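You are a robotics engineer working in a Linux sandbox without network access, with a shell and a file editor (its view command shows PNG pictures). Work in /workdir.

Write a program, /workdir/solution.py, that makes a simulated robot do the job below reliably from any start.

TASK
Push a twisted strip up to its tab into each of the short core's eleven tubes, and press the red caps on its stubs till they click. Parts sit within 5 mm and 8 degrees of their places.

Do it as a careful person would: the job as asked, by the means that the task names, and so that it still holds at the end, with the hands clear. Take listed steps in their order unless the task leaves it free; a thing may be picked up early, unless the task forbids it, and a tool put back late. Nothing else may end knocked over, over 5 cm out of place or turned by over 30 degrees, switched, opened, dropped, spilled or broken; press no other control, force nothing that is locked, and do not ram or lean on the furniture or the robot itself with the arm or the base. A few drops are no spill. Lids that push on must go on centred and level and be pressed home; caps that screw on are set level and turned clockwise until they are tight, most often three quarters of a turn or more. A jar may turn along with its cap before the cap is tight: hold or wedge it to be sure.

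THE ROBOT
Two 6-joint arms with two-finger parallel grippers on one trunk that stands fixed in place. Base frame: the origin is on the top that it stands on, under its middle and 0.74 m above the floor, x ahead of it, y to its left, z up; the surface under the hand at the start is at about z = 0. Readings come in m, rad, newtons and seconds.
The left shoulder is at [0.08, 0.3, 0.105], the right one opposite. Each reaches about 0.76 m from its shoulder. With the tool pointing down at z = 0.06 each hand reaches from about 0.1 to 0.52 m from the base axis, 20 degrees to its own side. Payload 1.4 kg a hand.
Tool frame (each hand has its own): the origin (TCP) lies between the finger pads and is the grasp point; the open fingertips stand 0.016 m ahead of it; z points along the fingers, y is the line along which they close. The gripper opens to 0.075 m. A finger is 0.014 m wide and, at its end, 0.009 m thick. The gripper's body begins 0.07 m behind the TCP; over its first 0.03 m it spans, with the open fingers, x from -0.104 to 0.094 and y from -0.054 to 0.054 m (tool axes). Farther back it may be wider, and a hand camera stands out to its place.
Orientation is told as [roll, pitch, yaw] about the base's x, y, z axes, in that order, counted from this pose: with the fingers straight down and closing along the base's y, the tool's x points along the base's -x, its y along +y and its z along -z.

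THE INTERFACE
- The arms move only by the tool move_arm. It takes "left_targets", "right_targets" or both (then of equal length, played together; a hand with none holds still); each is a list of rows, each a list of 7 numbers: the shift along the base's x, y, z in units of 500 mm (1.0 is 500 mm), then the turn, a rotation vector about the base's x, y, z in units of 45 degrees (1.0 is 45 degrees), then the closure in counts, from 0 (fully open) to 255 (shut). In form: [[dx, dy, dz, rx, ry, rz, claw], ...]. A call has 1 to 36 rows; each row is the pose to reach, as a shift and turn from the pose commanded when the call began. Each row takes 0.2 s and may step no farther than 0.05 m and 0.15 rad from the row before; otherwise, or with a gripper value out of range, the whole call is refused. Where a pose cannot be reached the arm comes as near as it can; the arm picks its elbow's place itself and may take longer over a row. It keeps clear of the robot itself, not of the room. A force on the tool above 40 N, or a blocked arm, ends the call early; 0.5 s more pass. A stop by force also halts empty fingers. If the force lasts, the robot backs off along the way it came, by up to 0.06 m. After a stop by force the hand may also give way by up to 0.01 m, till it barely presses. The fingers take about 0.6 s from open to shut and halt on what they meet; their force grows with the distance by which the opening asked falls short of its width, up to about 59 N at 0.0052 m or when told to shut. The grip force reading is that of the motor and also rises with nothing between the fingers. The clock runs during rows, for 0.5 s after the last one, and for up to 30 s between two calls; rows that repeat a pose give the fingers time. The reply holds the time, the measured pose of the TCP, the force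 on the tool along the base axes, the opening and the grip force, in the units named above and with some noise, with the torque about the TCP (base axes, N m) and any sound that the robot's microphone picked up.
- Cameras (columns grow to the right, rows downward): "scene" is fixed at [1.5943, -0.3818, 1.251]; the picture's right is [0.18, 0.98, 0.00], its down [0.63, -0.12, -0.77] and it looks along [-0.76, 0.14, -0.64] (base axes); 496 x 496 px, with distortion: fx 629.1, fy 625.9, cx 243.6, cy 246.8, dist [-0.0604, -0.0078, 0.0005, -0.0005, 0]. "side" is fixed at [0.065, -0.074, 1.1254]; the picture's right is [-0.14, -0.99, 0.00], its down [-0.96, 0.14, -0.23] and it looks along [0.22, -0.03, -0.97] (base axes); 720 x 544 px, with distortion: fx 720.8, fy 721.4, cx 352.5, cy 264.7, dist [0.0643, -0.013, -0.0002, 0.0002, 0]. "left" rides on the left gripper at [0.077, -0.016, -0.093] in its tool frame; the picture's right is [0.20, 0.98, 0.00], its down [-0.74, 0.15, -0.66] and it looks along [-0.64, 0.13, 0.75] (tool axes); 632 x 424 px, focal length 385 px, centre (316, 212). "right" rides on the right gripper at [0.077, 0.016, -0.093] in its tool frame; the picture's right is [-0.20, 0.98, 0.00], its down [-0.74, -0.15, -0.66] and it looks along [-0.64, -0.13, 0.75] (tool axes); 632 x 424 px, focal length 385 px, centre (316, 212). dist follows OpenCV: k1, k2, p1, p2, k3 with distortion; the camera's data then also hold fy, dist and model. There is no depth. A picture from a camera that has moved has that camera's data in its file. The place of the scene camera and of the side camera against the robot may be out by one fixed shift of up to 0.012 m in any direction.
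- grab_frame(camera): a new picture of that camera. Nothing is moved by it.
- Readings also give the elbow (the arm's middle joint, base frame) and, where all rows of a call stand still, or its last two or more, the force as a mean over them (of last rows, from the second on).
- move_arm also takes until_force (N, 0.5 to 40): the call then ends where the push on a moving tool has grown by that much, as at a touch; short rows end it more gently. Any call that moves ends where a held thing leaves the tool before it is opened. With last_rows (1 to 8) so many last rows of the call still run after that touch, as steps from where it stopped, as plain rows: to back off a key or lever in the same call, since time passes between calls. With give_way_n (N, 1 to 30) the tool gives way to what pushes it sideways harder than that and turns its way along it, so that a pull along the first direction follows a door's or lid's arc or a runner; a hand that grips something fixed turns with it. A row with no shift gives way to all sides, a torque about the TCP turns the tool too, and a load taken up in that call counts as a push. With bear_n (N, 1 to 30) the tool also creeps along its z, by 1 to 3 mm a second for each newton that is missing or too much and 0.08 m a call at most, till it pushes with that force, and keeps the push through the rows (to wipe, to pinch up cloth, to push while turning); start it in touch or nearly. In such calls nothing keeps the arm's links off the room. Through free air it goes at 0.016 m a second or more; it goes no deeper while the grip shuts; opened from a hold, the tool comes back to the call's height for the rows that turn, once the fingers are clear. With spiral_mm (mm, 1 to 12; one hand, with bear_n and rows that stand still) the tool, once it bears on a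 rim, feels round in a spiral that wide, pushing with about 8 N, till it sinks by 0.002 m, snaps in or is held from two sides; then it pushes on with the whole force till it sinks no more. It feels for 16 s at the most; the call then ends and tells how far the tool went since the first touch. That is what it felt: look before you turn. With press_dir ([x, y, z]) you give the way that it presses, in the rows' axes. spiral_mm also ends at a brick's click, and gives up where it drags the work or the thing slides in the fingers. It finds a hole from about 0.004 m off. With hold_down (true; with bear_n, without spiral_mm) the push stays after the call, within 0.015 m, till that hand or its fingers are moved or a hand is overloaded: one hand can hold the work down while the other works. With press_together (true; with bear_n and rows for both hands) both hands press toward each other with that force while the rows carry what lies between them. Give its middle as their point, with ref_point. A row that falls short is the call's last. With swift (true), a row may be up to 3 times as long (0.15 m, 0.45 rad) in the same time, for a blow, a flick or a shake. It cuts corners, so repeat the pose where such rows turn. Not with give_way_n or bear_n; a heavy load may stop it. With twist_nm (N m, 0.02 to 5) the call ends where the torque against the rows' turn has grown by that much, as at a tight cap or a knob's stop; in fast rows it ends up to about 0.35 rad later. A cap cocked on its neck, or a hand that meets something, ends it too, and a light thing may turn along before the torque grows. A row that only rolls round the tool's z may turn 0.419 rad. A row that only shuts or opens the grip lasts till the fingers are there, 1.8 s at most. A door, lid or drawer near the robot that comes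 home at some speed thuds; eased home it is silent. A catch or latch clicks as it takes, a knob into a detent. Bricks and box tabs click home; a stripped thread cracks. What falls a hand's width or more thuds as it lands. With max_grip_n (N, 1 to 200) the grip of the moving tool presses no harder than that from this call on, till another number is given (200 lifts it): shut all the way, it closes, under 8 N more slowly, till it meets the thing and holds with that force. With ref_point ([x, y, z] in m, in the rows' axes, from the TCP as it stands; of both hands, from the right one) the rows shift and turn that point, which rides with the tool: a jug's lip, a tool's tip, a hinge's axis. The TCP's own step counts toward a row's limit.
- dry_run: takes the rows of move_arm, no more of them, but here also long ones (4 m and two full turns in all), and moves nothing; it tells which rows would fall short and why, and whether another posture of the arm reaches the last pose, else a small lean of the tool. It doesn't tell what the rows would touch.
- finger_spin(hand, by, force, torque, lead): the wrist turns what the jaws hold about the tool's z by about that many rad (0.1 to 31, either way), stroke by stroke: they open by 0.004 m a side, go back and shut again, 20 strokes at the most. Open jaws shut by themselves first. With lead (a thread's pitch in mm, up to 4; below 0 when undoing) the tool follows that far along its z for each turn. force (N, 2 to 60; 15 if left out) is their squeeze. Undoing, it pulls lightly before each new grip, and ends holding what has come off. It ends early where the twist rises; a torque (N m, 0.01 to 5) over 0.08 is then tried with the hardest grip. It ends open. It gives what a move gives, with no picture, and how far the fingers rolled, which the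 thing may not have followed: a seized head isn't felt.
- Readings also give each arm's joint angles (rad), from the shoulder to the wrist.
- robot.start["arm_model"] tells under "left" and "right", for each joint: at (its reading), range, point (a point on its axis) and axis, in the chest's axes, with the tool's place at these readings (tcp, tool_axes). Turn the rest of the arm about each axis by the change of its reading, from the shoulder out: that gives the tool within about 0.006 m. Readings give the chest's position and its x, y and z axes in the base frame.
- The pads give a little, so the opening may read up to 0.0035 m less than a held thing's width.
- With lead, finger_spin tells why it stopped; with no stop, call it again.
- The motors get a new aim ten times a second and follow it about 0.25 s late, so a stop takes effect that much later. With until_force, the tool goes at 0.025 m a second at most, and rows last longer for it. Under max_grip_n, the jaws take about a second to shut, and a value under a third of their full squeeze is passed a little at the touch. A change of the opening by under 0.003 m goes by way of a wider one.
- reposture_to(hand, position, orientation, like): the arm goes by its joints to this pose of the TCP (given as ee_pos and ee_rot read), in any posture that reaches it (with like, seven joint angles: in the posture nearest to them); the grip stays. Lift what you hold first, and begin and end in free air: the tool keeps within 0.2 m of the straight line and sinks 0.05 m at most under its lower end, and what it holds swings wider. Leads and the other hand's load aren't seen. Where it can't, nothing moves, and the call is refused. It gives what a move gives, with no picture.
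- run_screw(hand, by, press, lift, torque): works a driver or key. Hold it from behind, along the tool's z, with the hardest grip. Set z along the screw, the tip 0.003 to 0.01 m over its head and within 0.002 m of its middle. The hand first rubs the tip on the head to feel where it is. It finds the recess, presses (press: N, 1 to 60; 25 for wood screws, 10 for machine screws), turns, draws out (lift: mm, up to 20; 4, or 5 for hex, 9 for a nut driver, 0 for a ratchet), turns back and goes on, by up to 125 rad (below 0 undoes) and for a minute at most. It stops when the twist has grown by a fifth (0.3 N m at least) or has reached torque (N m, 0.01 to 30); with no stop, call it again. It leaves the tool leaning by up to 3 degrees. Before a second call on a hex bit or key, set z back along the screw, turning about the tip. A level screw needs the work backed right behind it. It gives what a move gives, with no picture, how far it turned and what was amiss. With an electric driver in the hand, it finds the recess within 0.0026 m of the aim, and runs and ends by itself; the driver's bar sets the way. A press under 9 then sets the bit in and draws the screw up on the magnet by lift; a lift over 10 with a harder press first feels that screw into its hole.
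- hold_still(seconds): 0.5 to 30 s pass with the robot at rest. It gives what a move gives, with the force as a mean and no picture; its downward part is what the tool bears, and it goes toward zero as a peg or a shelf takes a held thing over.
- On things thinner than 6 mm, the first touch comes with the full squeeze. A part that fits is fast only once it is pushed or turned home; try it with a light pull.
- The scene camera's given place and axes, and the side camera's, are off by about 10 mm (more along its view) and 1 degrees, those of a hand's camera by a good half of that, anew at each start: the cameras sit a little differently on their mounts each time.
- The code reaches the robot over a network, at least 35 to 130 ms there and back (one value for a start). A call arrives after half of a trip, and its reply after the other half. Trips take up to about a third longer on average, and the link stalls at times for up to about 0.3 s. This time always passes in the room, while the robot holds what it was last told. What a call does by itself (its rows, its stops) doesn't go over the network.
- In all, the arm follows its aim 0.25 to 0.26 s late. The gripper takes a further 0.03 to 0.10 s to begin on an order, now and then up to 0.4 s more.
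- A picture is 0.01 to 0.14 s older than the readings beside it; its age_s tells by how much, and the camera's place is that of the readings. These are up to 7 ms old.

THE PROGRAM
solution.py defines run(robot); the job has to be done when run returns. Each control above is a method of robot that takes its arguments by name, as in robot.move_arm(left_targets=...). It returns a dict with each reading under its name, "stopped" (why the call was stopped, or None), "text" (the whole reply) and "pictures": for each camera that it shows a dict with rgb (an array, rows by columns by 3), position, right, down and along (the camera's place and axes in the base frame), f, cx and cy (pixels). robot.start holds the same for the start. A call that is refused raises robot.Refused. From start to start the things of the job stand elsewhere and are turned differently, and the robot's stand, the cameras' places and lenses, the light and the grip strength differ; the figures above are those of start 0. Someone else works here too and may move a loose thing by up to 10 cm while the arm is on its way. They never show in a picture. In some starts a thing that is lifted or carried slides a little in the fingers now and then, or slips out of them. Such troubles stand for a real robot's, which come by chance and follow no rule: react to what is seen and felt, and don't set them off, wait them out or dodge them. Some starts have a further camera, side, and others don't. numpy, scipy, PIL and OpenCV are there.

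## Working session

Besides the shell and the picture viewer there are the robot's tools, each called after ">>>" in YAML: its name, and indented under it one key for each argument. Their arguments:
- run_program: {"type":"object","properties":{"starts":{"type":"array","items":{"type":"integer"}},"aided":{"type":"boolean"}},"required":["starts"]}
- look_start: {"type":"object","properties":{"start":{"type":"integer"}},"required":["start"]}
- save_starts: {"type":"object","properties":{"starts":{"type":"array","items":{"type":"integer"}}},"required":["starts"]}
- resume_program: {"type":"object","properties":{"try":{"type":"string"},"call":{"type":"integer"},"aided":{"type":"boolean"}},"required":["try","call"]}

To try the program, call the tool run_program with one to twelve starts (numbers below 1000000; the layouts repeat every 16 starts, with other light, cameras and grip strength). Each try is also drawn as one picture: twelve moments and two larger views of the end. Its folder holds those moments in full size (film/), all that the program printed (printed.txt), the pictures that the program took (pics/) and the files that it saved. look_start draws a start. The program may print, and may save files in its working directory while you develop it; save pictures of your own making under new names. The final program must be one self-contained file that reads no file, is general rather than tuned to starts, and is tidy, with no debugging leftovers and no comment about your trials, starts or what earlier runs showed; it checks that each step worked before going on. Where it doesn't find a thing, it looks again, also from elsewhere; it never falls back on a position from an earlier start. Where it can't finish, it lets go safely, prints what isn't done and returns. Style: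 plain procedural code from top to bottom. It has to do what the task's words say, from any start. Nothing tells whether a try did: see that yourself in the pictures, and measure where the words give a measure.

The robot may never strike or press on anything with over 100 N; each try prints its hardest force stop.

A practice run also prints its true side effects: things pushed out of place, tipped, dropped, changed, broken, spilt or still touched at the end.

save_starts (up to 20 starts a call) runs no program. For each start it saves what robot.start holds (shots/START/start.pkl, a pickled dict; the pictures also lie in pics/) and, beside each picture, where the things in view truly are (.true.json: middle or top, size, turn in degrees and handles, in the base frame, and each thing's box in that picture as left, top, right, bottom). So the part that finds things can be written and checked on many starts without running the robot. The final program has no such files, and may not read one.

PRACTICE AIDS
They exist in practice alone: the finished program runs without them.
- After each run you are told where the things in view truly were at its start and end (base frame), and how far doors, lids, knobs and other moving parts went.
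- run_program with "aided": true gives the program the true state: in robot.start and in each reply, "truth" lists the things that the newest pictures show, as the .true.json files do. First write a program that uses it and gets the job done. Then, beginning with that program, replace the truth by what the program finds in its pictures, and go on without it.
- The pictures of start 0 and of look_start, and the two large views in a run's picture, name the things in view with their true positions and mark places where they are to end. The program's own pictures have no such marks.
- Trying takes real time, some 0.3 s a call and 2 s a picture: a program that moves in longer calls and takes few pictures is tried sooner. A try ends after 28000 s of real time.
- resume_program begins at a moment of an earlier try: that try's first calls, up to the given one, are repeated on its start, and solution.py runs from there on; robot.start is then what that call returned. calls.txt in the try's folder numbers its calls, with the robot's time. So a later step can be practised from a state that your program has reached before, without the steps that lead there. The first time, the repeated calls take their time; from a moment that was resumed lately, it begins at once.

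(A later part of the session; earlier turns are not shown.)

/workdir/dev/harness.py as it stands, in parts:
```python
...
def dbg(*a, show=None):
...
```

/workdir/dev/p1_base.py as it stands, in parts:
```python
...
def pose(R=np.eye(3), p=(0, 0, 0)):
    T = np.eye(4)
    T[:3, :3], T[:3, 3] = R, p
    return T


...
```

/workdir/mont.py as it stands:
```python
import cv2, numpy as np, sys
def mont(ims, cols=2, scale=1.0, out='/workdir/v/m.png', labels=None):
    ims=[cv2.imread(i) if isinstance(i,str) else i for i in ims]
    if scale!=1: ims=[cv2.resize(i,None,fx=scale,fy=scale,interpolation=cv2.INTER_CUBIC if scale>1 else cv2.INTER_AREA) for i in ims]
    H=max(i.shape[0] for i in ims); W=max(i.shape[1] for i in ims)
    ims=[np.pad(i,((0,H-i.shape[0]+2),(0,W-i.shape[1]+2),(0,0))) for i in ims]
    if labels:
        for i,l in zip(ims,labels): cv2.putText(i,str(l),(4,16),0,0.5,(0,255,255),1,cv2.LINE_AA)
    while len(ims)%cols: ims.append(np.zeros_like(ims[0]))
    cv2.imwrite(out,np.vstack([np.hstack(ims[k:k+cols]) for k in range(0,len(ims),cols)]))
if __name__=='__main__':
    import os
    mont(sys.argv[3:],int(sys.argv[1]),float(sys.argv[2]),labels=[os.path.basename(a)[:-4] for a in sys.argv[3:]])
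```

```bash
cd /workdir/runs/017_start17; grep -E "chose|give up|>>|laid|plan|checkpoint|REFUSED|enter| in " dbg.txt | awk '/checkpoint/{t=$4; next} {print int(t), $0}' | sed -E 's/d[0-9]+_[a-z ]+\.jpg//' | cut -c1-130 | head -150
```

```text
220 55 chose 0 left [0.327,0.368,0.012] 13.81 45.76 False 
220 57 plan -0.001052 (-0.063, 16, 15, 1, 0.001, 0.026, 31) False 
220 74 enter None True 96.02 1.622 1.176 [-1.5, 0.6, -0.4] 
220 75 in None 10.78 15.76 [-3.1, 2.2, -0.3] 
220 84   >> stopped in row 5 (left hand): the held thing left the tool; the commanded pose is now the measured one
361 152 chose 1 left [0.351,-0.11,0.017] -82.9 46.77 False 
381 157 chose 1 left [0.336,-0.109,0.01] -84.05 43.46 False 
381 159 plan 0.00119 (-0.063, 24, 5, 1, 0.001, 0.023, 21) False 
381 178 enter None True 95.42 1.537 1.531 [-1.1, 1.6, -0.7] 
381 179 in None 17.83 20.55 [-2.5, 1.9, -1.1] 
461 202 chose 2 right [0.22,-0.065,0.01] 12.9 1.778 False 
461 205 plan 0.0006522 (-0.063, 0, 15, 1, 0.007, 0.014, 0) False 
461 226 enter None True 95.34 2.553 1.826 [-1.0, 0.2, -0.7] 
461 227 in None 22.99 25.11 [-1.6, -1.1, -1.7] 
520 238 chose 3 right [0.241,0.052,0.01] 19.95 58.76 False 
520 241 plan 0.0007673 (-0.063, 24, 5, 1, 0.001, 0.024, 25) False 
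520 258 enter None True 93.67 3.005 1.83 [-1.0, -1.7, -0.2] 
520 259 in None 19.44 20.56 [-1.4, -1.4, -0.6] 
605 293 chose 4 right [0.214,-0.213,0.01] 141.6 -0.8792 False 
605 295 plan 0.000119 (-0.063, 16, 5, 1, 0.007, 0.021, -16) False 
605 311 enter None True 92.41 3.274 2.896 [-1.8, -1.1, -0.5] 
605 312 in None 23.63 27.25 [-1.4, -0.9, -1.3] 
660 322 chose 5 right [0.363,-0.36,0.03] 0.006137 1.883 False 
660 324 plan -0.0009632 (-0.063, 0, 15, 1, 0.001, 0.015, -1) False 
660 338 enter None True 95.14 2.548 2.364 [-0.2, 0.0, -0.1] 
660 339 in None 15.5 16.47 [-0.8, -0.4, -1.0] 
721 363 chose 6 right [0.363,-0.391,0.03] 0.7404 -0.1216 False 
721 365 plan -0.001719 (-0.063, 0, 15, 1, 0.001, 0.015, -3) False 
721 382 enter None True 93.91 0.8068 0.1977 [-0.9, -1.1, -1.1] 
721 383 in None 13.87 14.03 [-1.8, 0.2, -0.1] 
769 394 chose 7 right [0.455,-0.706,0.018] -101.2 48.46 False 
778 396 chose 7 left [0.263,0.272,0.026] 23.03 -86.63 True 
778 398 plan -0.00277 (-0.031, 16, 15, 1, 0.007, 0.027, 0) True 
778 402   >> stopped in row 3 (left hand): the force on the tool passed its limit at 42 N (the readings are from after the stop); 
804 403 chose 7 left [0.321,0.166,0.029] 119.4 -52.54 True 
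804 405 plan -0.003052 (0.023, 0, 15, -1, 0.001, 0.027, 0) True 
804 416 laid [0.235,-0.012,0.009] 48.76 -50 0.0078 
836 418 chose 7 right [0.235,-0.012,0.009] 48.76 -50 False 
836 421 plan 0.0002205 (-0.018, -16, 15, 1, 0.001, 0.027, 0) True 
836 433 laid [0.211,-0.198,0.009] 2.585 -50 0.0028 
872 435 chose 7 right [0.211,-0.198,0.009] 2.585 -50 False 
872 437 plan 0.0006858 (-0.019, -16, 15, 1, 0.001, 0.027, 0) True 
872 449 laid [0.187,-0.207,0.009] -10.28 -50 0.0034 
902 451 chose 7 right [0.223,-0.336,0.009] -138.3 -73.05 True 
902 452   >> right hand out of reach, approached as far as the arm can: row 8 (row 8: the arm would meet the robot's body; short b
902 453   >> right hand out of reach, approached as far as the arm can: row 1 (row 1: the arm would meet the robot's body; short b
902 455 plan 0.000867 (-0.063, 0, 15, 1, 0.007, 0.014, 0) False 
902 456   >> right hand out of reach, approached as far as the arm can: row 3 (row 3: the arm would meet the robot's body; short b
928 456 chose 7 right [0.369,-0.52,0.011] 114.1 -86.44 True 
928 458 plan -0.0009561 (-0.019, -24, 5, -1, 0.001, 0.027, 0) True 
928 471 laid [0.215,-0.147,0.009] -39.35 -50 0.0029 
988 473 chose 7 right [0.215,-0.147,0.009] -39.35 -50 False 
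1000 477 chose 7 right [0.21,-0.15,0.009] -57.14 -47.6 False 
1000 479 plan -0.001573 (-0.063, -8, 5, 1, 0.003, 0.029, -38) False 
1000 497   >> stopped in row 7 (right hand): the force on the tool changed by as much as was asked; the commanded pose now lies on
1000 498 enter stopped in row 7 (right hand): the force on the tool changed by as much as was asked; the commanded pose now lies o
1000 508   >> stopped in row 8 (right hand): the force on the tool changed by as much as was asked; the commanded pose now lies on
1000 509 enter stopped in row 8 (right hand): the force on the tool changed by as much as was asked; the commanded pose now lies o
1000 518   >> stopped in row 8 (right hand): the force on the tool changed by as much as was asked; the commanded pose now lies on
1000 519 enter stopped in row 8 (right hand): the force on the tool changed by as much as was asked; the commanded pose now lies o
1000 532 enter None True 92.85 3.939 2.031 [-0.7, -0.5, -0.7] 
1000 533 in None 33.12 33.39 [-1.7, -0.4, 0.3] 
1130 576 chose 8 right [0.209,-0.345,0.01] 42.26 -0.04075 False 
1130 578 plan 0.0005756 (-0.063, 0, 15, 1, 0.007, 0.014, 0) False 
1130 579   >> right hand out of reach, approached as far as the arm can: row 2 (row 2: the arm would meet the robot's body; short 
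1150 579 chose 8 right [0.188,-0.21,0.011] -23.77 -58.96 False 
1150 581 plan -0.001265 (-0.016, -8, 15, 1, 0.003, 0.027, 0) True 
1150 594 laid [0.228,-0.012,0.009] -28.38 -50 0.0033 
1194 596 chose 8 right [0.228,-0.012,0.009] -28.38 -50 False 
1194 598 plan 0.001374 (-0.063, -8, 5, 1, 0.005, 0.029, -39) False 
1194 617 enter None True 94.72 0.3496 2.934 [-0.9, -1.2, -0.3] 
1194 618 in None 26.9 28.3 [-1.6, -1.1, 0.0] 
1257 629 chose 9 left [0.27,0.273,0.029] 25.09 80.27 True 
1257 631 plan -0.002714 (-0.032, 24, 15, 1, 0.007, 0.027, 0) True 
1257 635   >> stopped in row 3 (left hand): the force on the tool passed its limit at 41 N (the readings are from after the stop);
1285 636 chose 9 right [0.209,-0.344,0.01] 42.47 0.4033 False 
1285 638 plan 0.0002659 (-0.063, 0, 15, 1, 0.007, 0.014, 0) False 
1285 639   >> right hand out of reach, approached as far as the arm can: row 2 (row 2: the arm would meet the robot's body; short 
1316 639 chose 9 left [0.269,0.273,0.029] 25.24 81.11 True 
1316 641 plan -0.002637 (-0.032, 24, 15, 1, 0.007, 0.027, 0) True 
1316 645   >> stopped in row 3 (left hand): the force on the tool passed its limit at 45 N (the readings are from after the stop);
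1349 646 chose 9 right [0.209,-0.345,0.01] 42.33 0.2442 False 
1349 648 plan 0.0003567 (-0.063, 0, 15, 1, 0.007, 0.014, -1) False 
1349 649   >> right hand out of reach, approached as far as the arm can: row 2 (row 2: the arm would meet the robot's body; short 
1374 649 chose 9 left [0.269,0.273,0.029] 24.93 80.81 True 
1374 651 plan -0.00278 (-0.032, 24, 15, 1, 0.007, 0.027, 0) True 
1374 664   >> stopped in row 4 (left hand): the force on the tool passed its limit at 48 N (the readings are from after the stop);
1374 664 give up True [0.161,0.079,0.03] 
1374 672 laid [0.216,-0.183,0.009] -7.783 50 0.002 
1436 674 chose 9 right [0.21,-0.344,0.01] 42.64 -0.5789 False 
1436 676 plan 0.0001549 (-0.063, 0, 15, 1, 0.007, 0.014, 0) False 
1436 677   >> right hand out of reach, approached as far as the arm can: row 2 (row 2: the arm would meet the robot's body; short 
1460 677 chose 9 right [0.216,-0.183,0.009] -7.783 50 False 
1460 680 plan 0.0007657 (-0.063, 16, 5, 1, 0.003, 0.03, 42) False 
1460 695 enter None True 93.67 0.4801 1.27 [-1.0, 0.0, -0.5] 
1460 696 in None 20.83 22.54 [-1.2, -1.7, 0.5] 
1539 715 chose 10 right [0.211,-0.344,0.01] 42.6 -0.4147 False 
1539 717 plan 0.0003528 (-0.063, 0, 15, 1, 0.007, 0.014, 0) False 
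1539 718   >> right hand out of reach, approached as far as the arm can: row 1 (row 1: the arm would meet the robot's body; short 
1565 718 chose 10 right [0.21,-0.344,0.01] 42.45 0.2373 False 
1565 720 plan 9.682e-05 (-0.063, 0, 15, 1, 0.007, 0.014, 0) False 
1565 721   >> right hand out of reach, approached as far as the arm can: row 2 (row 2: the arm would meet the robot's body; short 
1592 721 chose 10 right [0.21,-0.344,0.01] 42.47 0.1933 False 
1592 723 plan 7.895e-05 (-0.063, 0, 15, 1, 0.007, 0.014, 0) False 
1592 724   >> right hand out of reach, approached as far as the arm can: row 2 (row 2: the arm would meet the robot's body; short 
1730 750 chose cap None left [0.445,0.178,0.01] True 
1730 752 plan -0.001581 (10, -15, 0.046) True 
1730 767 laid [0.268,0.017,0.009] -6.304 0 0.0223 
2179 864 chose cap 0 left [0.227,-0.114,0.01] False 
2179 867 plan 0.0007667 (20, -30, 0.046) False 
2179 890   >> heard: snap
2224 895 chose cap 1 right [0.265,0.02,0.01] False 
2224 898 plan 0.0002284 (10, 15, 0.046) False 
2224 919   >> heard: snap
```

```bash
cd /workdir/runs/017_start17; awk '$1>=74 && $1<=152' dbg.txt | sed -E 's/d[0-9]+_[a-z ]+\.jpg//' | cut -c1-150; awk '$1>=396 && $1<=402 || $1>=479 && $1<=533 || $1>=649 && $1<=666' dbg.txt | sed -E 's/d[0-9]+_[a-z ]+\.jpg//; s/stopped in row.*commanded pose now lies on [a-z ]*/STOP/' | cut -c1-170
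```

```text
74 grip True 143 220 [-0.24,0.374,0.232,-0.339,-0.038,-0.096] 0.2961 
74 enter None True 96.02 1.622 1.176 [-1.5, 0.6, -0.4] 
75 in None 10.78 15.76 [-3.1, 2.2, -0.3] 
82 pushed 9.825 [-14.7, 0.9, 15.0] [9.2,1.6,-4.2,0.3,4.0,1.6] 
84   >> stopped in row 5 (left hand): the held thing left the tool; the commanded pose is now the measured one
87 tab True 0.6068 [2.2,0.8,-1.5,19.7,0.0,0.1] [(0.389, 0.043, 160)] 
95 squared True [-16.9, 2.5, 16.0] [0.4,1.1,-0.8,-0.4,0.3,0.3] 
100 tab True 0.7616 [-1.0,1.9,-1.4,8.7,0.0,0.1] [(0.39, 0.043, 173)] 
108 squared True [-13.5, 1.8, 4.4] [3.3,2.9,-0.7,-0.1,1.2,0.7] 
113 tab True 0.7631 [-0.5,1.8,-1.3,9.5,0.0,0.1] [(0.39, 0.043, 177)] 
121 squared True [-10.9, 3.0, 2.7] [3.7,3.6,0.1,-0.9,1.1,0.7] 
126 tab True 0.5496 [0.5,-1.2,-1.3,-3.3,0.0,-0.0] [(0.388, 0.042, 167)] 
128 tab True 0.8478 [-20.3,-1.9,-1.4,13.4,-0.0,0.0] [(0.388, 0.042, 167)] 
135 pushed 0.9118 [-6.4, 1.3, 4.5] [1.7,1.5,0.7,0.1,1.3,1.1] 
139 tab True 0.8917 [-0.1,-0.7,-1.4,15.0,-0.0,0.1] [(0.409, 0.042, 165)] 
147 squared True [-10.3, 0.7, 6.4] [3.6,3.9,-0.1,-0.7,1.1,0.7] 
152 tab True 0.797 [-0.9,0.3,-1.4,3.1,0.0,-0.1] [(0.408, 0.043, 177)] 
152 checkpoint; sim 361.2 real 594 cpu 150
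152 chose 1 left [0.351,-0.11,0.017] -82.9 46.77 False 
396 scan False 0 [0.455,-0.706,0.018] -101.2 48.46 
396 checkpoint; sim 778.7 real 1250 cpu 248
396 chose 7 left [0.263,0.272,0.026] 23.03 -86.63 True 
398 close True 260.8 [0.27,0.273,0.029] 25.09 80.27 
398 plan -0.00277 (-0.031, 16, 15, 1, 0.007, 0.027, 0) True 
402   >> stopped in row 3 (left hand): the force on the tool passed its limit at 42 N (the readings are from after the stop); the commanded pose is now the measured one
402 down 9.284 [0.914,0.232,0.22] [-1.4, -0.3, 5.6] 
479 close True 193.5 [0.21,-0.15,0.01] -56.69 -46.12 
479 plan -0.001573 (-0.063, -8, 5, 1, 0.003, 0.029, -38) False 
482 down 1.968 [-0.251,0.791,-0.052] [2.7, -1.9, 21.4] 
483 at grasp [-0.3,-0.2,-2.8,-0.5,0.1,0.1] 
484 shut 0.0015 58.8 True [0.7,1.0,-2.2,-0.5,-0.0,0.2] 
489 grip False 108 286 [-6.9,-1.9,9.8,-0.3,2.6,-1.3] 0.3331 
491 grip False 122 260 [-5.1,-2.4,10.6,0.8,3.4,-2.0] 0.3413 
491 off 144.6 11.91 7.407 
495 grip False 122 268 [-0.001,-0.237,0.295,-0.201,0.06,0.049] 0.3414 
495 off 133.5 0.3626 0.6554 
497   >> STOP's line, as far along as the tool got
498 grip False 113 256 [-0.862,-0.24,-0.031,-0.071,0.186,-0.199] 0.3468 
498 enter STOP's line, as far along as the tool go False 124.7 4.792 8.215 [0.1, 0.3, -0.6] 
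500 grip False 113 264 [0.233,-0.375,0.035,0.438,0.001,-0.471] 0.3452 
502 grip True 127 250 [1.2,0.4,-4.7,0.7,-1.1,-0.4] 0.3569 
502 off 136 3.536 8.366 
505 grip True 138 254 [-2.6,-0.7,1.1,-0.5,0.4,-0.4] 0.3525 
505 off 136.8 1.594 2.662 
508   >> STOP's line, as far along as the tool got
509 grip True 114 244 [0.2,-0.5,2.8,0.3,0.2,-0.1] 0.3567 
509 enter STOP's line, as far along as the tool go True 115 10.1 6.798 [0.3, 0.5, 0.9] 
511 grip False 123 252 [0.448,-0.086,-0.27,0.406,0.462,0.144] 0.3543 
511 off 137 9.006 7.187 
515 grip True 133 250 [-1.0,0.3,-3.3,-0.1,-1.5,0.1] 0.353 
515 off 134.4 3.845 0.6371 
518   >> STOP's line, as far along as the tool got
519 grip True 112 240 [2.9,0.1,-0.4,0.4,0.7,-0.2] 0.3598 
519 enter STOP's line, as far along as the tool go True 113.1 6.91 7.931 [0.8, -0.1, 0.5] 
521 grip True 132 254 [-0.9,0.3,-2.4,-0.1,-1.0,0.3] 0.3573 
521 off 139.8 4.333 6.981 
526 grip True 133 256 [-0.635,-0.033,0.342,-0.557,-0.833,0.817] 0.3515 
526 off 134.7 0.366 3.113 
532 grip True 89 190 [1.4,-0.6,2.4,0.2,1.6,-0.2] 0.3595 
532 enter None True 92.85 3.939 2.031 [-0.7, -0.5, -0.7] 
533 in None 33.12 33.39 [-1.7, -0.4, 0.3] 
649   >> right hand out of reach, approached as far as the arm can: row 2 (row 2: the arm would meet the robot's body; short by 0.02 m and 0.122 rad)
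649 checkpoint; sim 1374.1 real 2041 cpu 518
649 chose 9 left [0.269,0.273,0.029] 24.93 80.81 True 
651 close True 265.6 [0.269,0.272,0.029] 24.92 81.06 
651 plan -0.00278 (-0.032, 24, 15, 1, 0.007, 0.027, 0) True 
655 down 6.654 [-1.9,1.4,0.6] [-7.4, -13.0, 32.9] 
656 at grasp [-3.8,0.7,-10.1,0.2,0.2,0.5] 
657 shut 0.0047 58.6 True [-1.8,2.6,-7.3,-1.0,0.1,-2.0] 
664   >> stopped in row 4 (left hand): the force on the tool passed its limit at 48 N (the readings are from after the stop); the commanded pose is now the measured one
664 down 15.07 [-0.5,-3.7,0.0] [-0.7, 1.6, 12.2] 
664 give up True [0.161,0.079,0.03] 
```

```bash
cd /workdir/runs/017_start17; python /workdir/mont.py 2 0.7 d0087_tab.jpg d0100_tab.jpg d0398_close.jpg d0651_close.jpg d0489_grip.jpg d0505_grip.jpg
```

```text
(no output)
```

View /workdir/v/m.png

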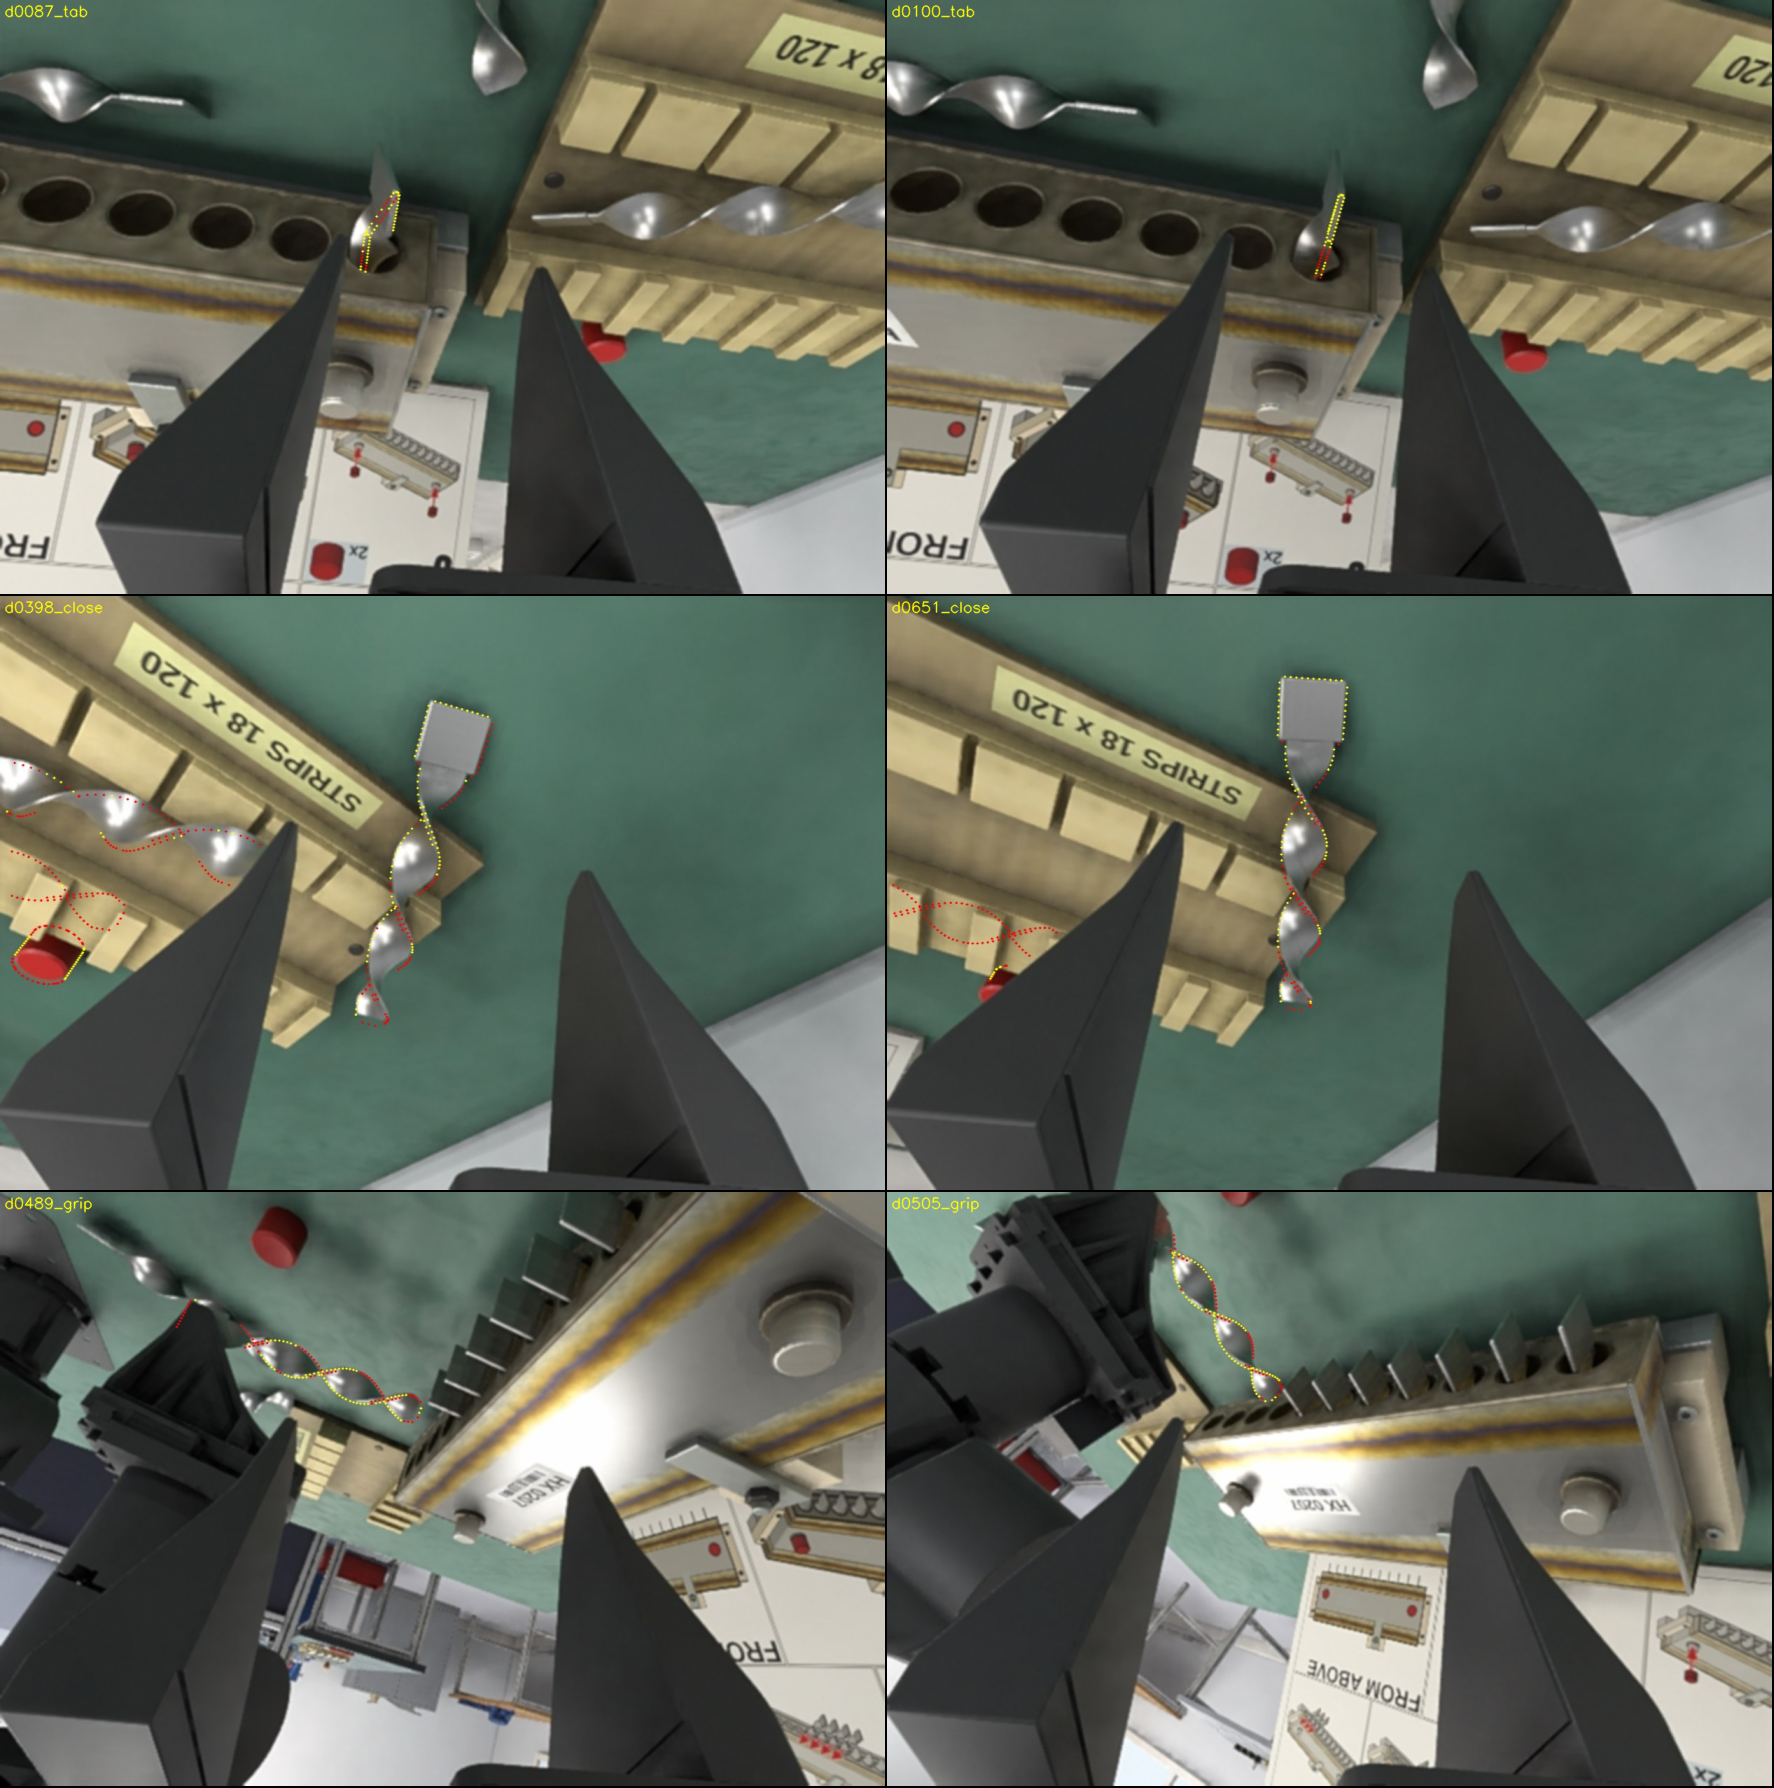

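```bash
cd /workdir/runs/017_start21; cat > /workdir/dev/lg.sh <<'E'
#!/bin/bash
# lg.sh run from to [pattern]
cat /workdir/runs/$1*/dbg.txt | awk -v a=$2 -v b=$3 '$1>=a && $1<=b' | grep -E "${4:-.}" | sed -E 's/ d[0-9]+_[a-z ]+\.jpg//; s/stopped in row [0-9]+ \([a-z]+ hand\): the force on the tool changed.*(got|go) ?/TOUCH /; s/stopped in row [0-9]+ \([a-z]+ hand\): //; s/; the commanded pose.*//; s/\(the readings are.*//; s/hand out of reach, approached as far as the arm can/OOR/; s/checkpoint; //' | cut -c1-${W:-140}
E
chmod +x /workdir/dev/lg.sh; /workdir/dev/lg.sh 017_start21 0 999 "chose|give up|>>|laid|plan|sim|REFUSED|enter| in |tab |found"
```

```text
17 found [0.32,0.094,-0.003] [-0.1,1.2,-1.6,-1.6,-1.0,0.5] 
33 found [0.32,0.094,-0.001] [-0.0,-0.1,0.1,-3.1,-0.1,-2.8] 
56 sim 221.2 real 367 cpu 131
56 chose cap None left [0.294,0.175,0.01] True 
58 plan -0.0007193 (40, 0, 0.046) True 
70 laid [0.179,0.115,0.01] -0.9095 0 0.0227 
72 sim 260.8 real 425 cpu 140
72 sim 260.8 real 425 cpu 140
72 chose 0 left [0.245,0.552,0.01] 5.656 46.19 False 
74 plan -0.0002339 (-0.063, 16, 15, 1, 0.001, 0.027, 32) False 
96 enter None True 96.68 2.011 1.893 [-1.0, 0.3, 0.0] 
97 in None 10.77 13.96 [-1.5, 0.4, -1.1] 
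108 tab True 0.6038 [-6.9,0.9,-1.4,5.3,0.0,-0.0] [(0.335, 0.043, 167)]
117   >> the held thing left the tool
120 tab True 0.579 [-0.6,-2.1,-1.5,0.2,-0.0,0.0] [(0.328, 0.043, 163)]
120 sim 339.0 real 565 cpu 156
120 chose 1 left [0.323,0.412,0.03] -2.335 -2.222 False 
122 plan -0.0008061 (-0.063, 0, 15, 1, 0.001, 0.014, 1) False 
138 enter None True 95.96 1.174 1.797 [-1.0, 0.6, -0.2] 
139 in None 12.76 16.37 [-1.8, 0.5, -1.0] 
148 tab True 0.8282 [-0.2,0.2,-1.4,-14.0,-0.0,-0.0] [(0.359, 0.042, 15)]
160 tab True 0.7865 [-0.3,0.9,-1.4,0.8,-0.0,-0.0] [(0.359, 0.043, 1)]
160 sim 404.5 real 676 cpu 168
160 chose 2 left [0.198,0.414,0.009] 90.04 -41.91 False 
162 plan 0.001085 (-0.063, -16, 5, 1, 0.001, 0.03, -43) False 
163   >> left OOR: row 3 (row 3: the arm would meet the robot's body; short by 0.011 m and 0.105 rad)
163 sim 413.5 real 692 cpu 172
163 chose 2 left [0.185,-0.09,0.011] -160.3 -1.39 False 
167 plan -0.003237 (-0.063, 0, 5, 1, 0.007, 0.015, -1) False 
186 enter None True 96.73 0.7942 0.3768 [-0.9, 0.1, -1.2] 
187 in None 28.56 28.59 [-2.0, 0.0, -0.6] 
198 tab True 0.9172 [-4.1,1.0,-1.4,-4.2,-0.0,-0.1] [(0.355, 0.043, 4)]
207 tab True 0.7555 [-0.2,1.3,-1.4,-4.3,-0.0,-0.0] [(0.359, 0.043, 5)]
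207 sim 492.1 real 815 cpu 185
207 chose 3 left [0.298,0.045,0.009] -95.21 44.63 True 
210 plan -0.0006091 (0.04, 24, 5, 1, 0.001, 0.027, 0) True 
224 laid [0.262,0.059,0.009] -94.06 43.86 0.0011 
226 sim 534.7 real 877 cpu 200
226 chose 3 left [0.262,0.059,0.009] -94.06 43.86 False 
230 sim 544.9 real 903 cpu 213
230 chose 3 left [0.189,0.237,0.009] -101 73.41 True 
232 plan -0.001057 (0.008, 16, 5, 1, 0.005, 0.027, 0) True 
233   >> left OOR: row 1 (row 1: the arm would meet the robot's body; short by 0.012 m and 0.07 rad)
233 sim 572.0 real 944 cpu 231
233 chose 3 left [0.277,0.037,0.012] 55.46 77.24 True 
237 plan -0.002261 (0.004, 8, 5, 1, 0.007, 0.027, 0) True 
249 laid [0.251,0.122,0.009] -84.49 50 0.0068 
251 sim 635.0 real 1038 cpu 264
251 chose 3 left [0.251,0.122,0.009] -84.49 50 False 
253 plan -0.0002945 (0.008, 16, 15, 1, 0.001, 0.027, 0) True 
265 laid [0.248,0.154,0.009] -90.6 50 0.0037 
267 sim 660.0 real 1079 cpu 270
267 chose 3 left [0.248,0.154,0.009] -90.6 50 False 
269 plan -0.001223 (-0.063, 16, 15, 1, 0.001, 0.026, 30) False 
289 enter None True 94.78 0.9738 0.5078 [-1.3, 0.0, -1.1] 
290 in None 14.24 15.46 [-2.2, 0.1, -0.3] 
300 tab True 0.8163 [-0.2,0.6,-1.4,-13.7,-0.0,0.0] [(0.359, 0.042, 165)]
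312 tab True 0.7424 [0.4,0.0,-1.3,10.1,0.0,-0.1] [(0.359, 0.042, 169)]
323 tab True 0.8446 [0.1,0.1,-1.4,-0.2,-0.0,-0.0] [(0.359, 0.043, 180)]
323 sim 754.8 real 1234 cpu 296
323 chose 4 left [0.198,0.416,0.009] 90.18 -59.34 False 
325 plan 0.0009646 (-0.063, -16, 5, 1, 0.001, 0.03, -43) False 
326   >> left OOR: row 3 (row 3: the arm would meet the robot's body; short by 0.011 m and 0.105 rad)
326 sim 770.4 real 1262 cpu 306
326 chose 4 right [0.214,-0.135,0.021] -12.35 89.59 True 
328 plan -0.002454 (-0.029, 16, 15, -1, 0.007, 0.027, 0) True 
342 laid [0.146,-0.132,0.009] -115.2 50 0.0075 
344 sim 838.4 real 1371 cpu 345
344 chose 4 left [0.146,-0.132,0.009] -115.2 50 False 
347 plan 0.0009707 (0.009, 8, 25, 1, 0.003, 0.027, 0) True 
355   >> left OOR: row 6 (row 6: the arm would meet the other arm; short by 0.008 m and 0.07 rad)
355 give up True [0.176,-0.214,0.085] 
363 laid [0.172,-0.065,0.009] 12.4 50 0.0031 
365 sim 884.1 real 1445 cpu 357
365 chose 4 left [0.171,0.028,0.011] -31.73 68.96 True 
367 plan 1.743e-05 (0.05, 8, 25, 1, 0.001, 0.027, 0) True 
380 give up True [0.159,0.5,0.026] 
390 sim 984.1 real 1612 cpu 427
390 chose 4 left [0.145,0.455,0.009] 64.85 46.63 True 
392 plan 0.001597 (0.004, 8, 5, 1, 0.005, 0.027, 0) True 
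403 laid [0.261,-0.003,0.009] -85.12 50 0.0073 
405 sim 1025.3 real 1654 cpu 439
405 chose 4 left [0.261,-0.003,0.009] -85.12 50 False 
407 plan -0.001126 (-0.063, 24, 5, 1, 0.001, 0.023, 21) False 
424 enter None True 94.57 2.539 2.345 [-0.3, 1.1, -1.3] 
425 in None 17.54 20.21 [-1.8, 1.7, -1.3] 
434 tab True 0.6718 [0.9,2.2,-1.4,7.1,0.0,-0.1] [(0.342, 0.043, 177)]
447 tab True 0.5845 [0.4,2.0,-1.3,5.3,0.0,-0.0] [(0.341, 0.043, 176)]
460 tab True 0.6536 [0.0,1.2,-1.4,6.8,0.0,-0.0] [(0.341, 0.043, 176)]
471 tab True 0.7029 [-0.1,2.1,-1.4,7.3,0.0,-0.1] [(0.341, 0.043, 178)]
483 tab True 0.4626 [1.0,-2.4,-1.6,39.1,-0.0,0.1] [(0.341, 0.043, 170)]
485 tab True 0.6766 [-1.2,1.7,-1.4,-0.8,-0.0,-0.1] [(0.341, 0.043, 170)]
485 sim 1130.8 real 1770 cpu 453
485 chose 5 right [0.322,-0.255,0.03] 0.3147 -0.2838 False 
487 plan -0.001494 (-0.063, 0, 15, 1, 0.001, 0.014, -1) False 
504 enter None True 115.4 3.02 10.97 [-7.3, -0.5, 0.7] 
511 enter None True 115.2 3.572 5.704 [-8.7, -1.8, 2.6] 
517 enter None True 115.1 4.034 5.196 [-8.3, -1.7, 3.7] 
525 enter None True 114.9 4.129 5.223 [-7.4, -0.2, 4.7] 
526 give up True [0.179,0.093,0.054] 
537 sim 1272.0 real 1969 cpu 534
537 chose 5 left [0.242,0.087,0.011] -0.4348 -4.481 False 
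539 plan -0.0001384 (-0.063, 0, 15, 1, 0.007, 0.014, 0) False 
557 enter None True 97.19 1.595 0.4544 [-0.9, 0.6, -0.4] 
558 in None 17.69 18.73 [-0.2, -0.7, 0.2] 
567 tab True 0.7835 [-16.4,0.7,-1.5,-14.6,-0.0,-0.0] [(0.342, 0.042, 15)]
575 tab True 0.8273 [-0.4,0.8,-1.5,-14.2,-0.0,-0.0] [(0.359, 0.042, 15)]
587 tab True 0.7121 [0.7,-0.5,-1.4,8.5,0.0,-0.1] [(0.359, 0.042, 9)]
598 tab True 0.8916 [-0.1,0.5,-1.4,-0.2,-0.0,0.0] [(0.359, 0.043, 0)]
598 sim 1362.9 real 2049 cpu 546
598 chose 6 left [0.341,0.48,0.038] 179.9 -27.39 True 
600 plan -0.003518 (-0.015, -8, 15, -1, 0.003, 0.027, 0) True 
608   >> the held thing left the tool
608 give up False [0.231,0.134,0.082] 
621 sim 1431.9 real 2124 cpu 585
621 chose 6 left [0.26,0.163,0.01] -128.6 -73.09 True 
623 plan -0.0008014 (0.02, -8, 15, 1, 0.003, 0.027, 0) True 
634   >> the held thing left the tool
634 give up False [0.2,0.035,0.031] 
645 sim 1509.7 real 2225 cpu 620
```

```bash
cd /workdir/dev; ./lg.sh 017_start21 0 2; ./lg.sh 017_start21 74 120; ./lg.sh 017_start21 407 447;  ./lg.sh 017_start21 487 575; cd /workdir/runs/017_start21; python /workdir/mont.py 2 0.7 d0108_tab.jpg d0120_tab.jpg d0434_tab.jpg d0567_tab.jpg d0504_grip.jpg d0096_grip.jpg
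```

```text
1 empty {'left': (0.0, 46.0), 'right': (0.0, 43.9)} 
74 close True 223.6 [0.239,0.554,0.009] 5.865 47.83
74 plan -0.0002339 (-0.063, 16, 15, 1, 0.001, 0.027, 32) False 
78 down 4.474 [-1.2,-1.6,-0.4] [-0.2, -7.5, 29.2] 
79 at grasp [-1.6,0.4,-7.1,0.6,0.3,-0.2] 
80 shut 0.0007 58 True [-5.3,7.5,-6.8,-1.5,-0.7,0.4] 
85 grip True 184 274 [0.3,-0.1,-4.4,0.9,1.6,1.1] 0.2785
85 off 140.8 5.582 10.97 
90 grip True 201 282 [-0.101,0.359,-0.574,0.958,-0.204,-0.106] 0.2738
90 off 133.8 0.03234 1.228 
96 grip True 154 224 [-1.8,0.4,-0.2,-0.3,0.3,-0.3] 0.2902
96 enter None True 96.68 2.011 1.893 [-1.0, 0.3, 0.0] 
97 in None 10.77 13.96 [-1.5, 0.4, -1.1] 
104 pushed 0.3744 [-4.1, -0.3, 4.5] [1.6,1.1,1.4,-0.1,1.1,0.6] 
108 tab True 0.6038 [-6.9,0.9,-1.4,5.3,0.0,-0.0] [(0.335, 0.043, 167)]
115 pushed -4.611 [-8.1, -0.5, 8.4] [-3.5,0.0,3.1,0.2,0.3,0.2] 
117   >> the held thing left the tool
120 tab True 0.579 [-0.6,-2.1,-1.5,0.2,-0.0,0.0] [(0.328, 0.043, 163)]
120 sim 339.0 real 565 cpu 156
120 chose 1 left [0.323,0.412,0.03] -2.335 -2.222 False 
407 close True 190.2 [0.267,0.0,0.01] -84.02 44.84
407 plan -0.001126 (-0.063, 24, 5, 1, 0.001, 0.023, 21) False 
411 down 4.896 [0.209,0.474,0.104] [-9.1, -2.4, 22.2] 
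412 at grasp [-0.9,0.2,-6.3,0.3,0.2,-0.0] 
413 shut 0.0008 60 True [-1.3,1.9,-5.3,-0.7,-0.2,-0.0] 
418 grip True 213 310 [3.1,0.8,-0.8,1.3,1.2,1.2] 0.3148
418 off 138.9 2.469 7.293 
421 grip True 209 310 [0.302,0.842,-0.268,0.807,0.197,0.33] 0.3111
421 off 134.1 0.6457 0.718 
424 grip True 163 236 [-1.4,0.5,-0.6,-0.6,0.0,-0.4] 0.3175
424 enter None True 94.57 2.539 2.345 [-0.3, 1.1, -1.3] 
425 in None 17.54 20.21 [-1.8, 1.7, -1.3] 
430 pushed 12.55 [-13.7, 0.7, 14.2] [12.6,2.0,-4.3,0.7,4.5,2.0] 
434 tab True 0.6718 [0.9,2.2,-1.4,7.1,0.0,-0.1] [(0.342, 0.043, 177)]
442 squared True [-5.4, -0.3, 3.6] [0.043,-0.962,0.275,0.256,0.595,0.304] 
447 tab True 0.5845 [0.4,2.0,-1.3,5.3,0.0,-0.0] [(0.341, 0.043, 176)]
487 close True 215.6 [0.319,-0.258,0.03] 0.1641 -1.151
487 plan -0.001494 (-0.063, 0, 15, 1, 0.001, 0.014, -1) False 
491 down 0.4255 [-0.114,0.603,-0.001] [1.0, 0.8, 1.2] 
492 at grasp [-0.578,-0.258,-0.984,0.382,0.001,0.314] 
493 shut 0.0007 60 True [-1.0,0.0,-1.6,0.1,-0.0,-0.0] 
499 grip False 170 302 [2.2,1.2,1.0,0.6,-0.6,0.9] 0.2468
499 off 137.9 0.5459 2.104 
504 grip False 143 288 [-2.8,-0.5,-0.1,-0.8,0.4,0.1] 0.2529
504 enter None True 115.4 3.02 10.97 [-7.3, -0.5, 0.7] 
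506 grip False 156 298 [4.2,-0.3,-0.5,-0.0,-0.5,-0.1] 0.2503
506 off 119 2.177 3.876 
511 grip False 165 288 [-4.2,0.9,1.3,1.8,0.2,-0.2] 0.2478
511 enter None True 115.2 3.572 5.704 [-8.7, -1.8, 2.6] 
513 grip False 164 304 [3.9,-0.1,-0.3,0.0,-0.4,-0.1] 0.247
513 off 121 1.605 1.346 
517 grip False 148 290 [-3.8,-0.0,0.5,-1.4,-0.7,0.8] 0.2486
517 enter None True 115.1 4.034 5.196 [-8.3, -1.7, 3.7] 
519 grip False 162 302 [4.1,-0.1,-0.5,-0.2,-0.6,0.0] 0.2477
519 off 119.1 1.42 1.923 
525 grip False 152 288 [-4.1,-0.3,0.1,-0.8,-0.2,0.3] 0.2491
525 enter None True 114.9 4.129 5.223 [-7.4, -0.2, 4.7] 
526 give up True [0.179,0.093,0.054] 
537 sim 1272.0 real 1969 cpu 534
537 chose 5 left [0.242,0.087,0.011] -0.4348 -4.481 False 
539 close True 203.1 [0.241,0.09,0.011] -0.9146 -0.3888
539 plan -0.0001384 (-0.063, 0, 15, 1, 0.007, 0.014, 0) False 
543 down 1.441 [0.813,-0.315,-0.04] [-0.6, -0.3, 9.2] 
544 at grasp [-0.9,-0.5,-1.6,0.1,-0.1,0.0] 
545 shut 0.0012 60 True [-1.5,-0.3,-1.5,0.2,-0.1,-0.1] 
550 grip True 203 278 [2.3,2.0,1.0,1.4,0.6,1.7] 0.252
550 off 137.7 2.545 6.665 
553 grip True 202 280 [0.086,0.704,-0.59,-0.254,-0.089,0.038] 0.251
553 off 134 0.8377 1.023 
557 grip True 150 208 [-2.0,0.0,-0.4,-0.1,0.1,-0.6] 0.2579
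557 enter None True 97.19 1.595 0.4544 [-0.9, 0.6, -0.4] 
558 in None 17.69 18.73 [-0.2, -0.7, 0.2] 
563 pushed 11.95 [-12.6, 1.0, 15.9] [12.6,1.4,-3.3,1.0,4.9,1.7] 
567 tab True 0.7835 [-16.4,0.7,-1.5,-14.6,-0.0,-0.0] [(0.342, 0.042, 15)]
571 pushed -2.133 [-2.4, -0.9, 2.3] [-1.3,0.4,1.8,0.2,0.6,0.2] 
575 tab True 0.8273 [-0.4,0.8,-1.5,-14.2,-0.0,-0.0] [(0.359, 0.042, 15)]
```

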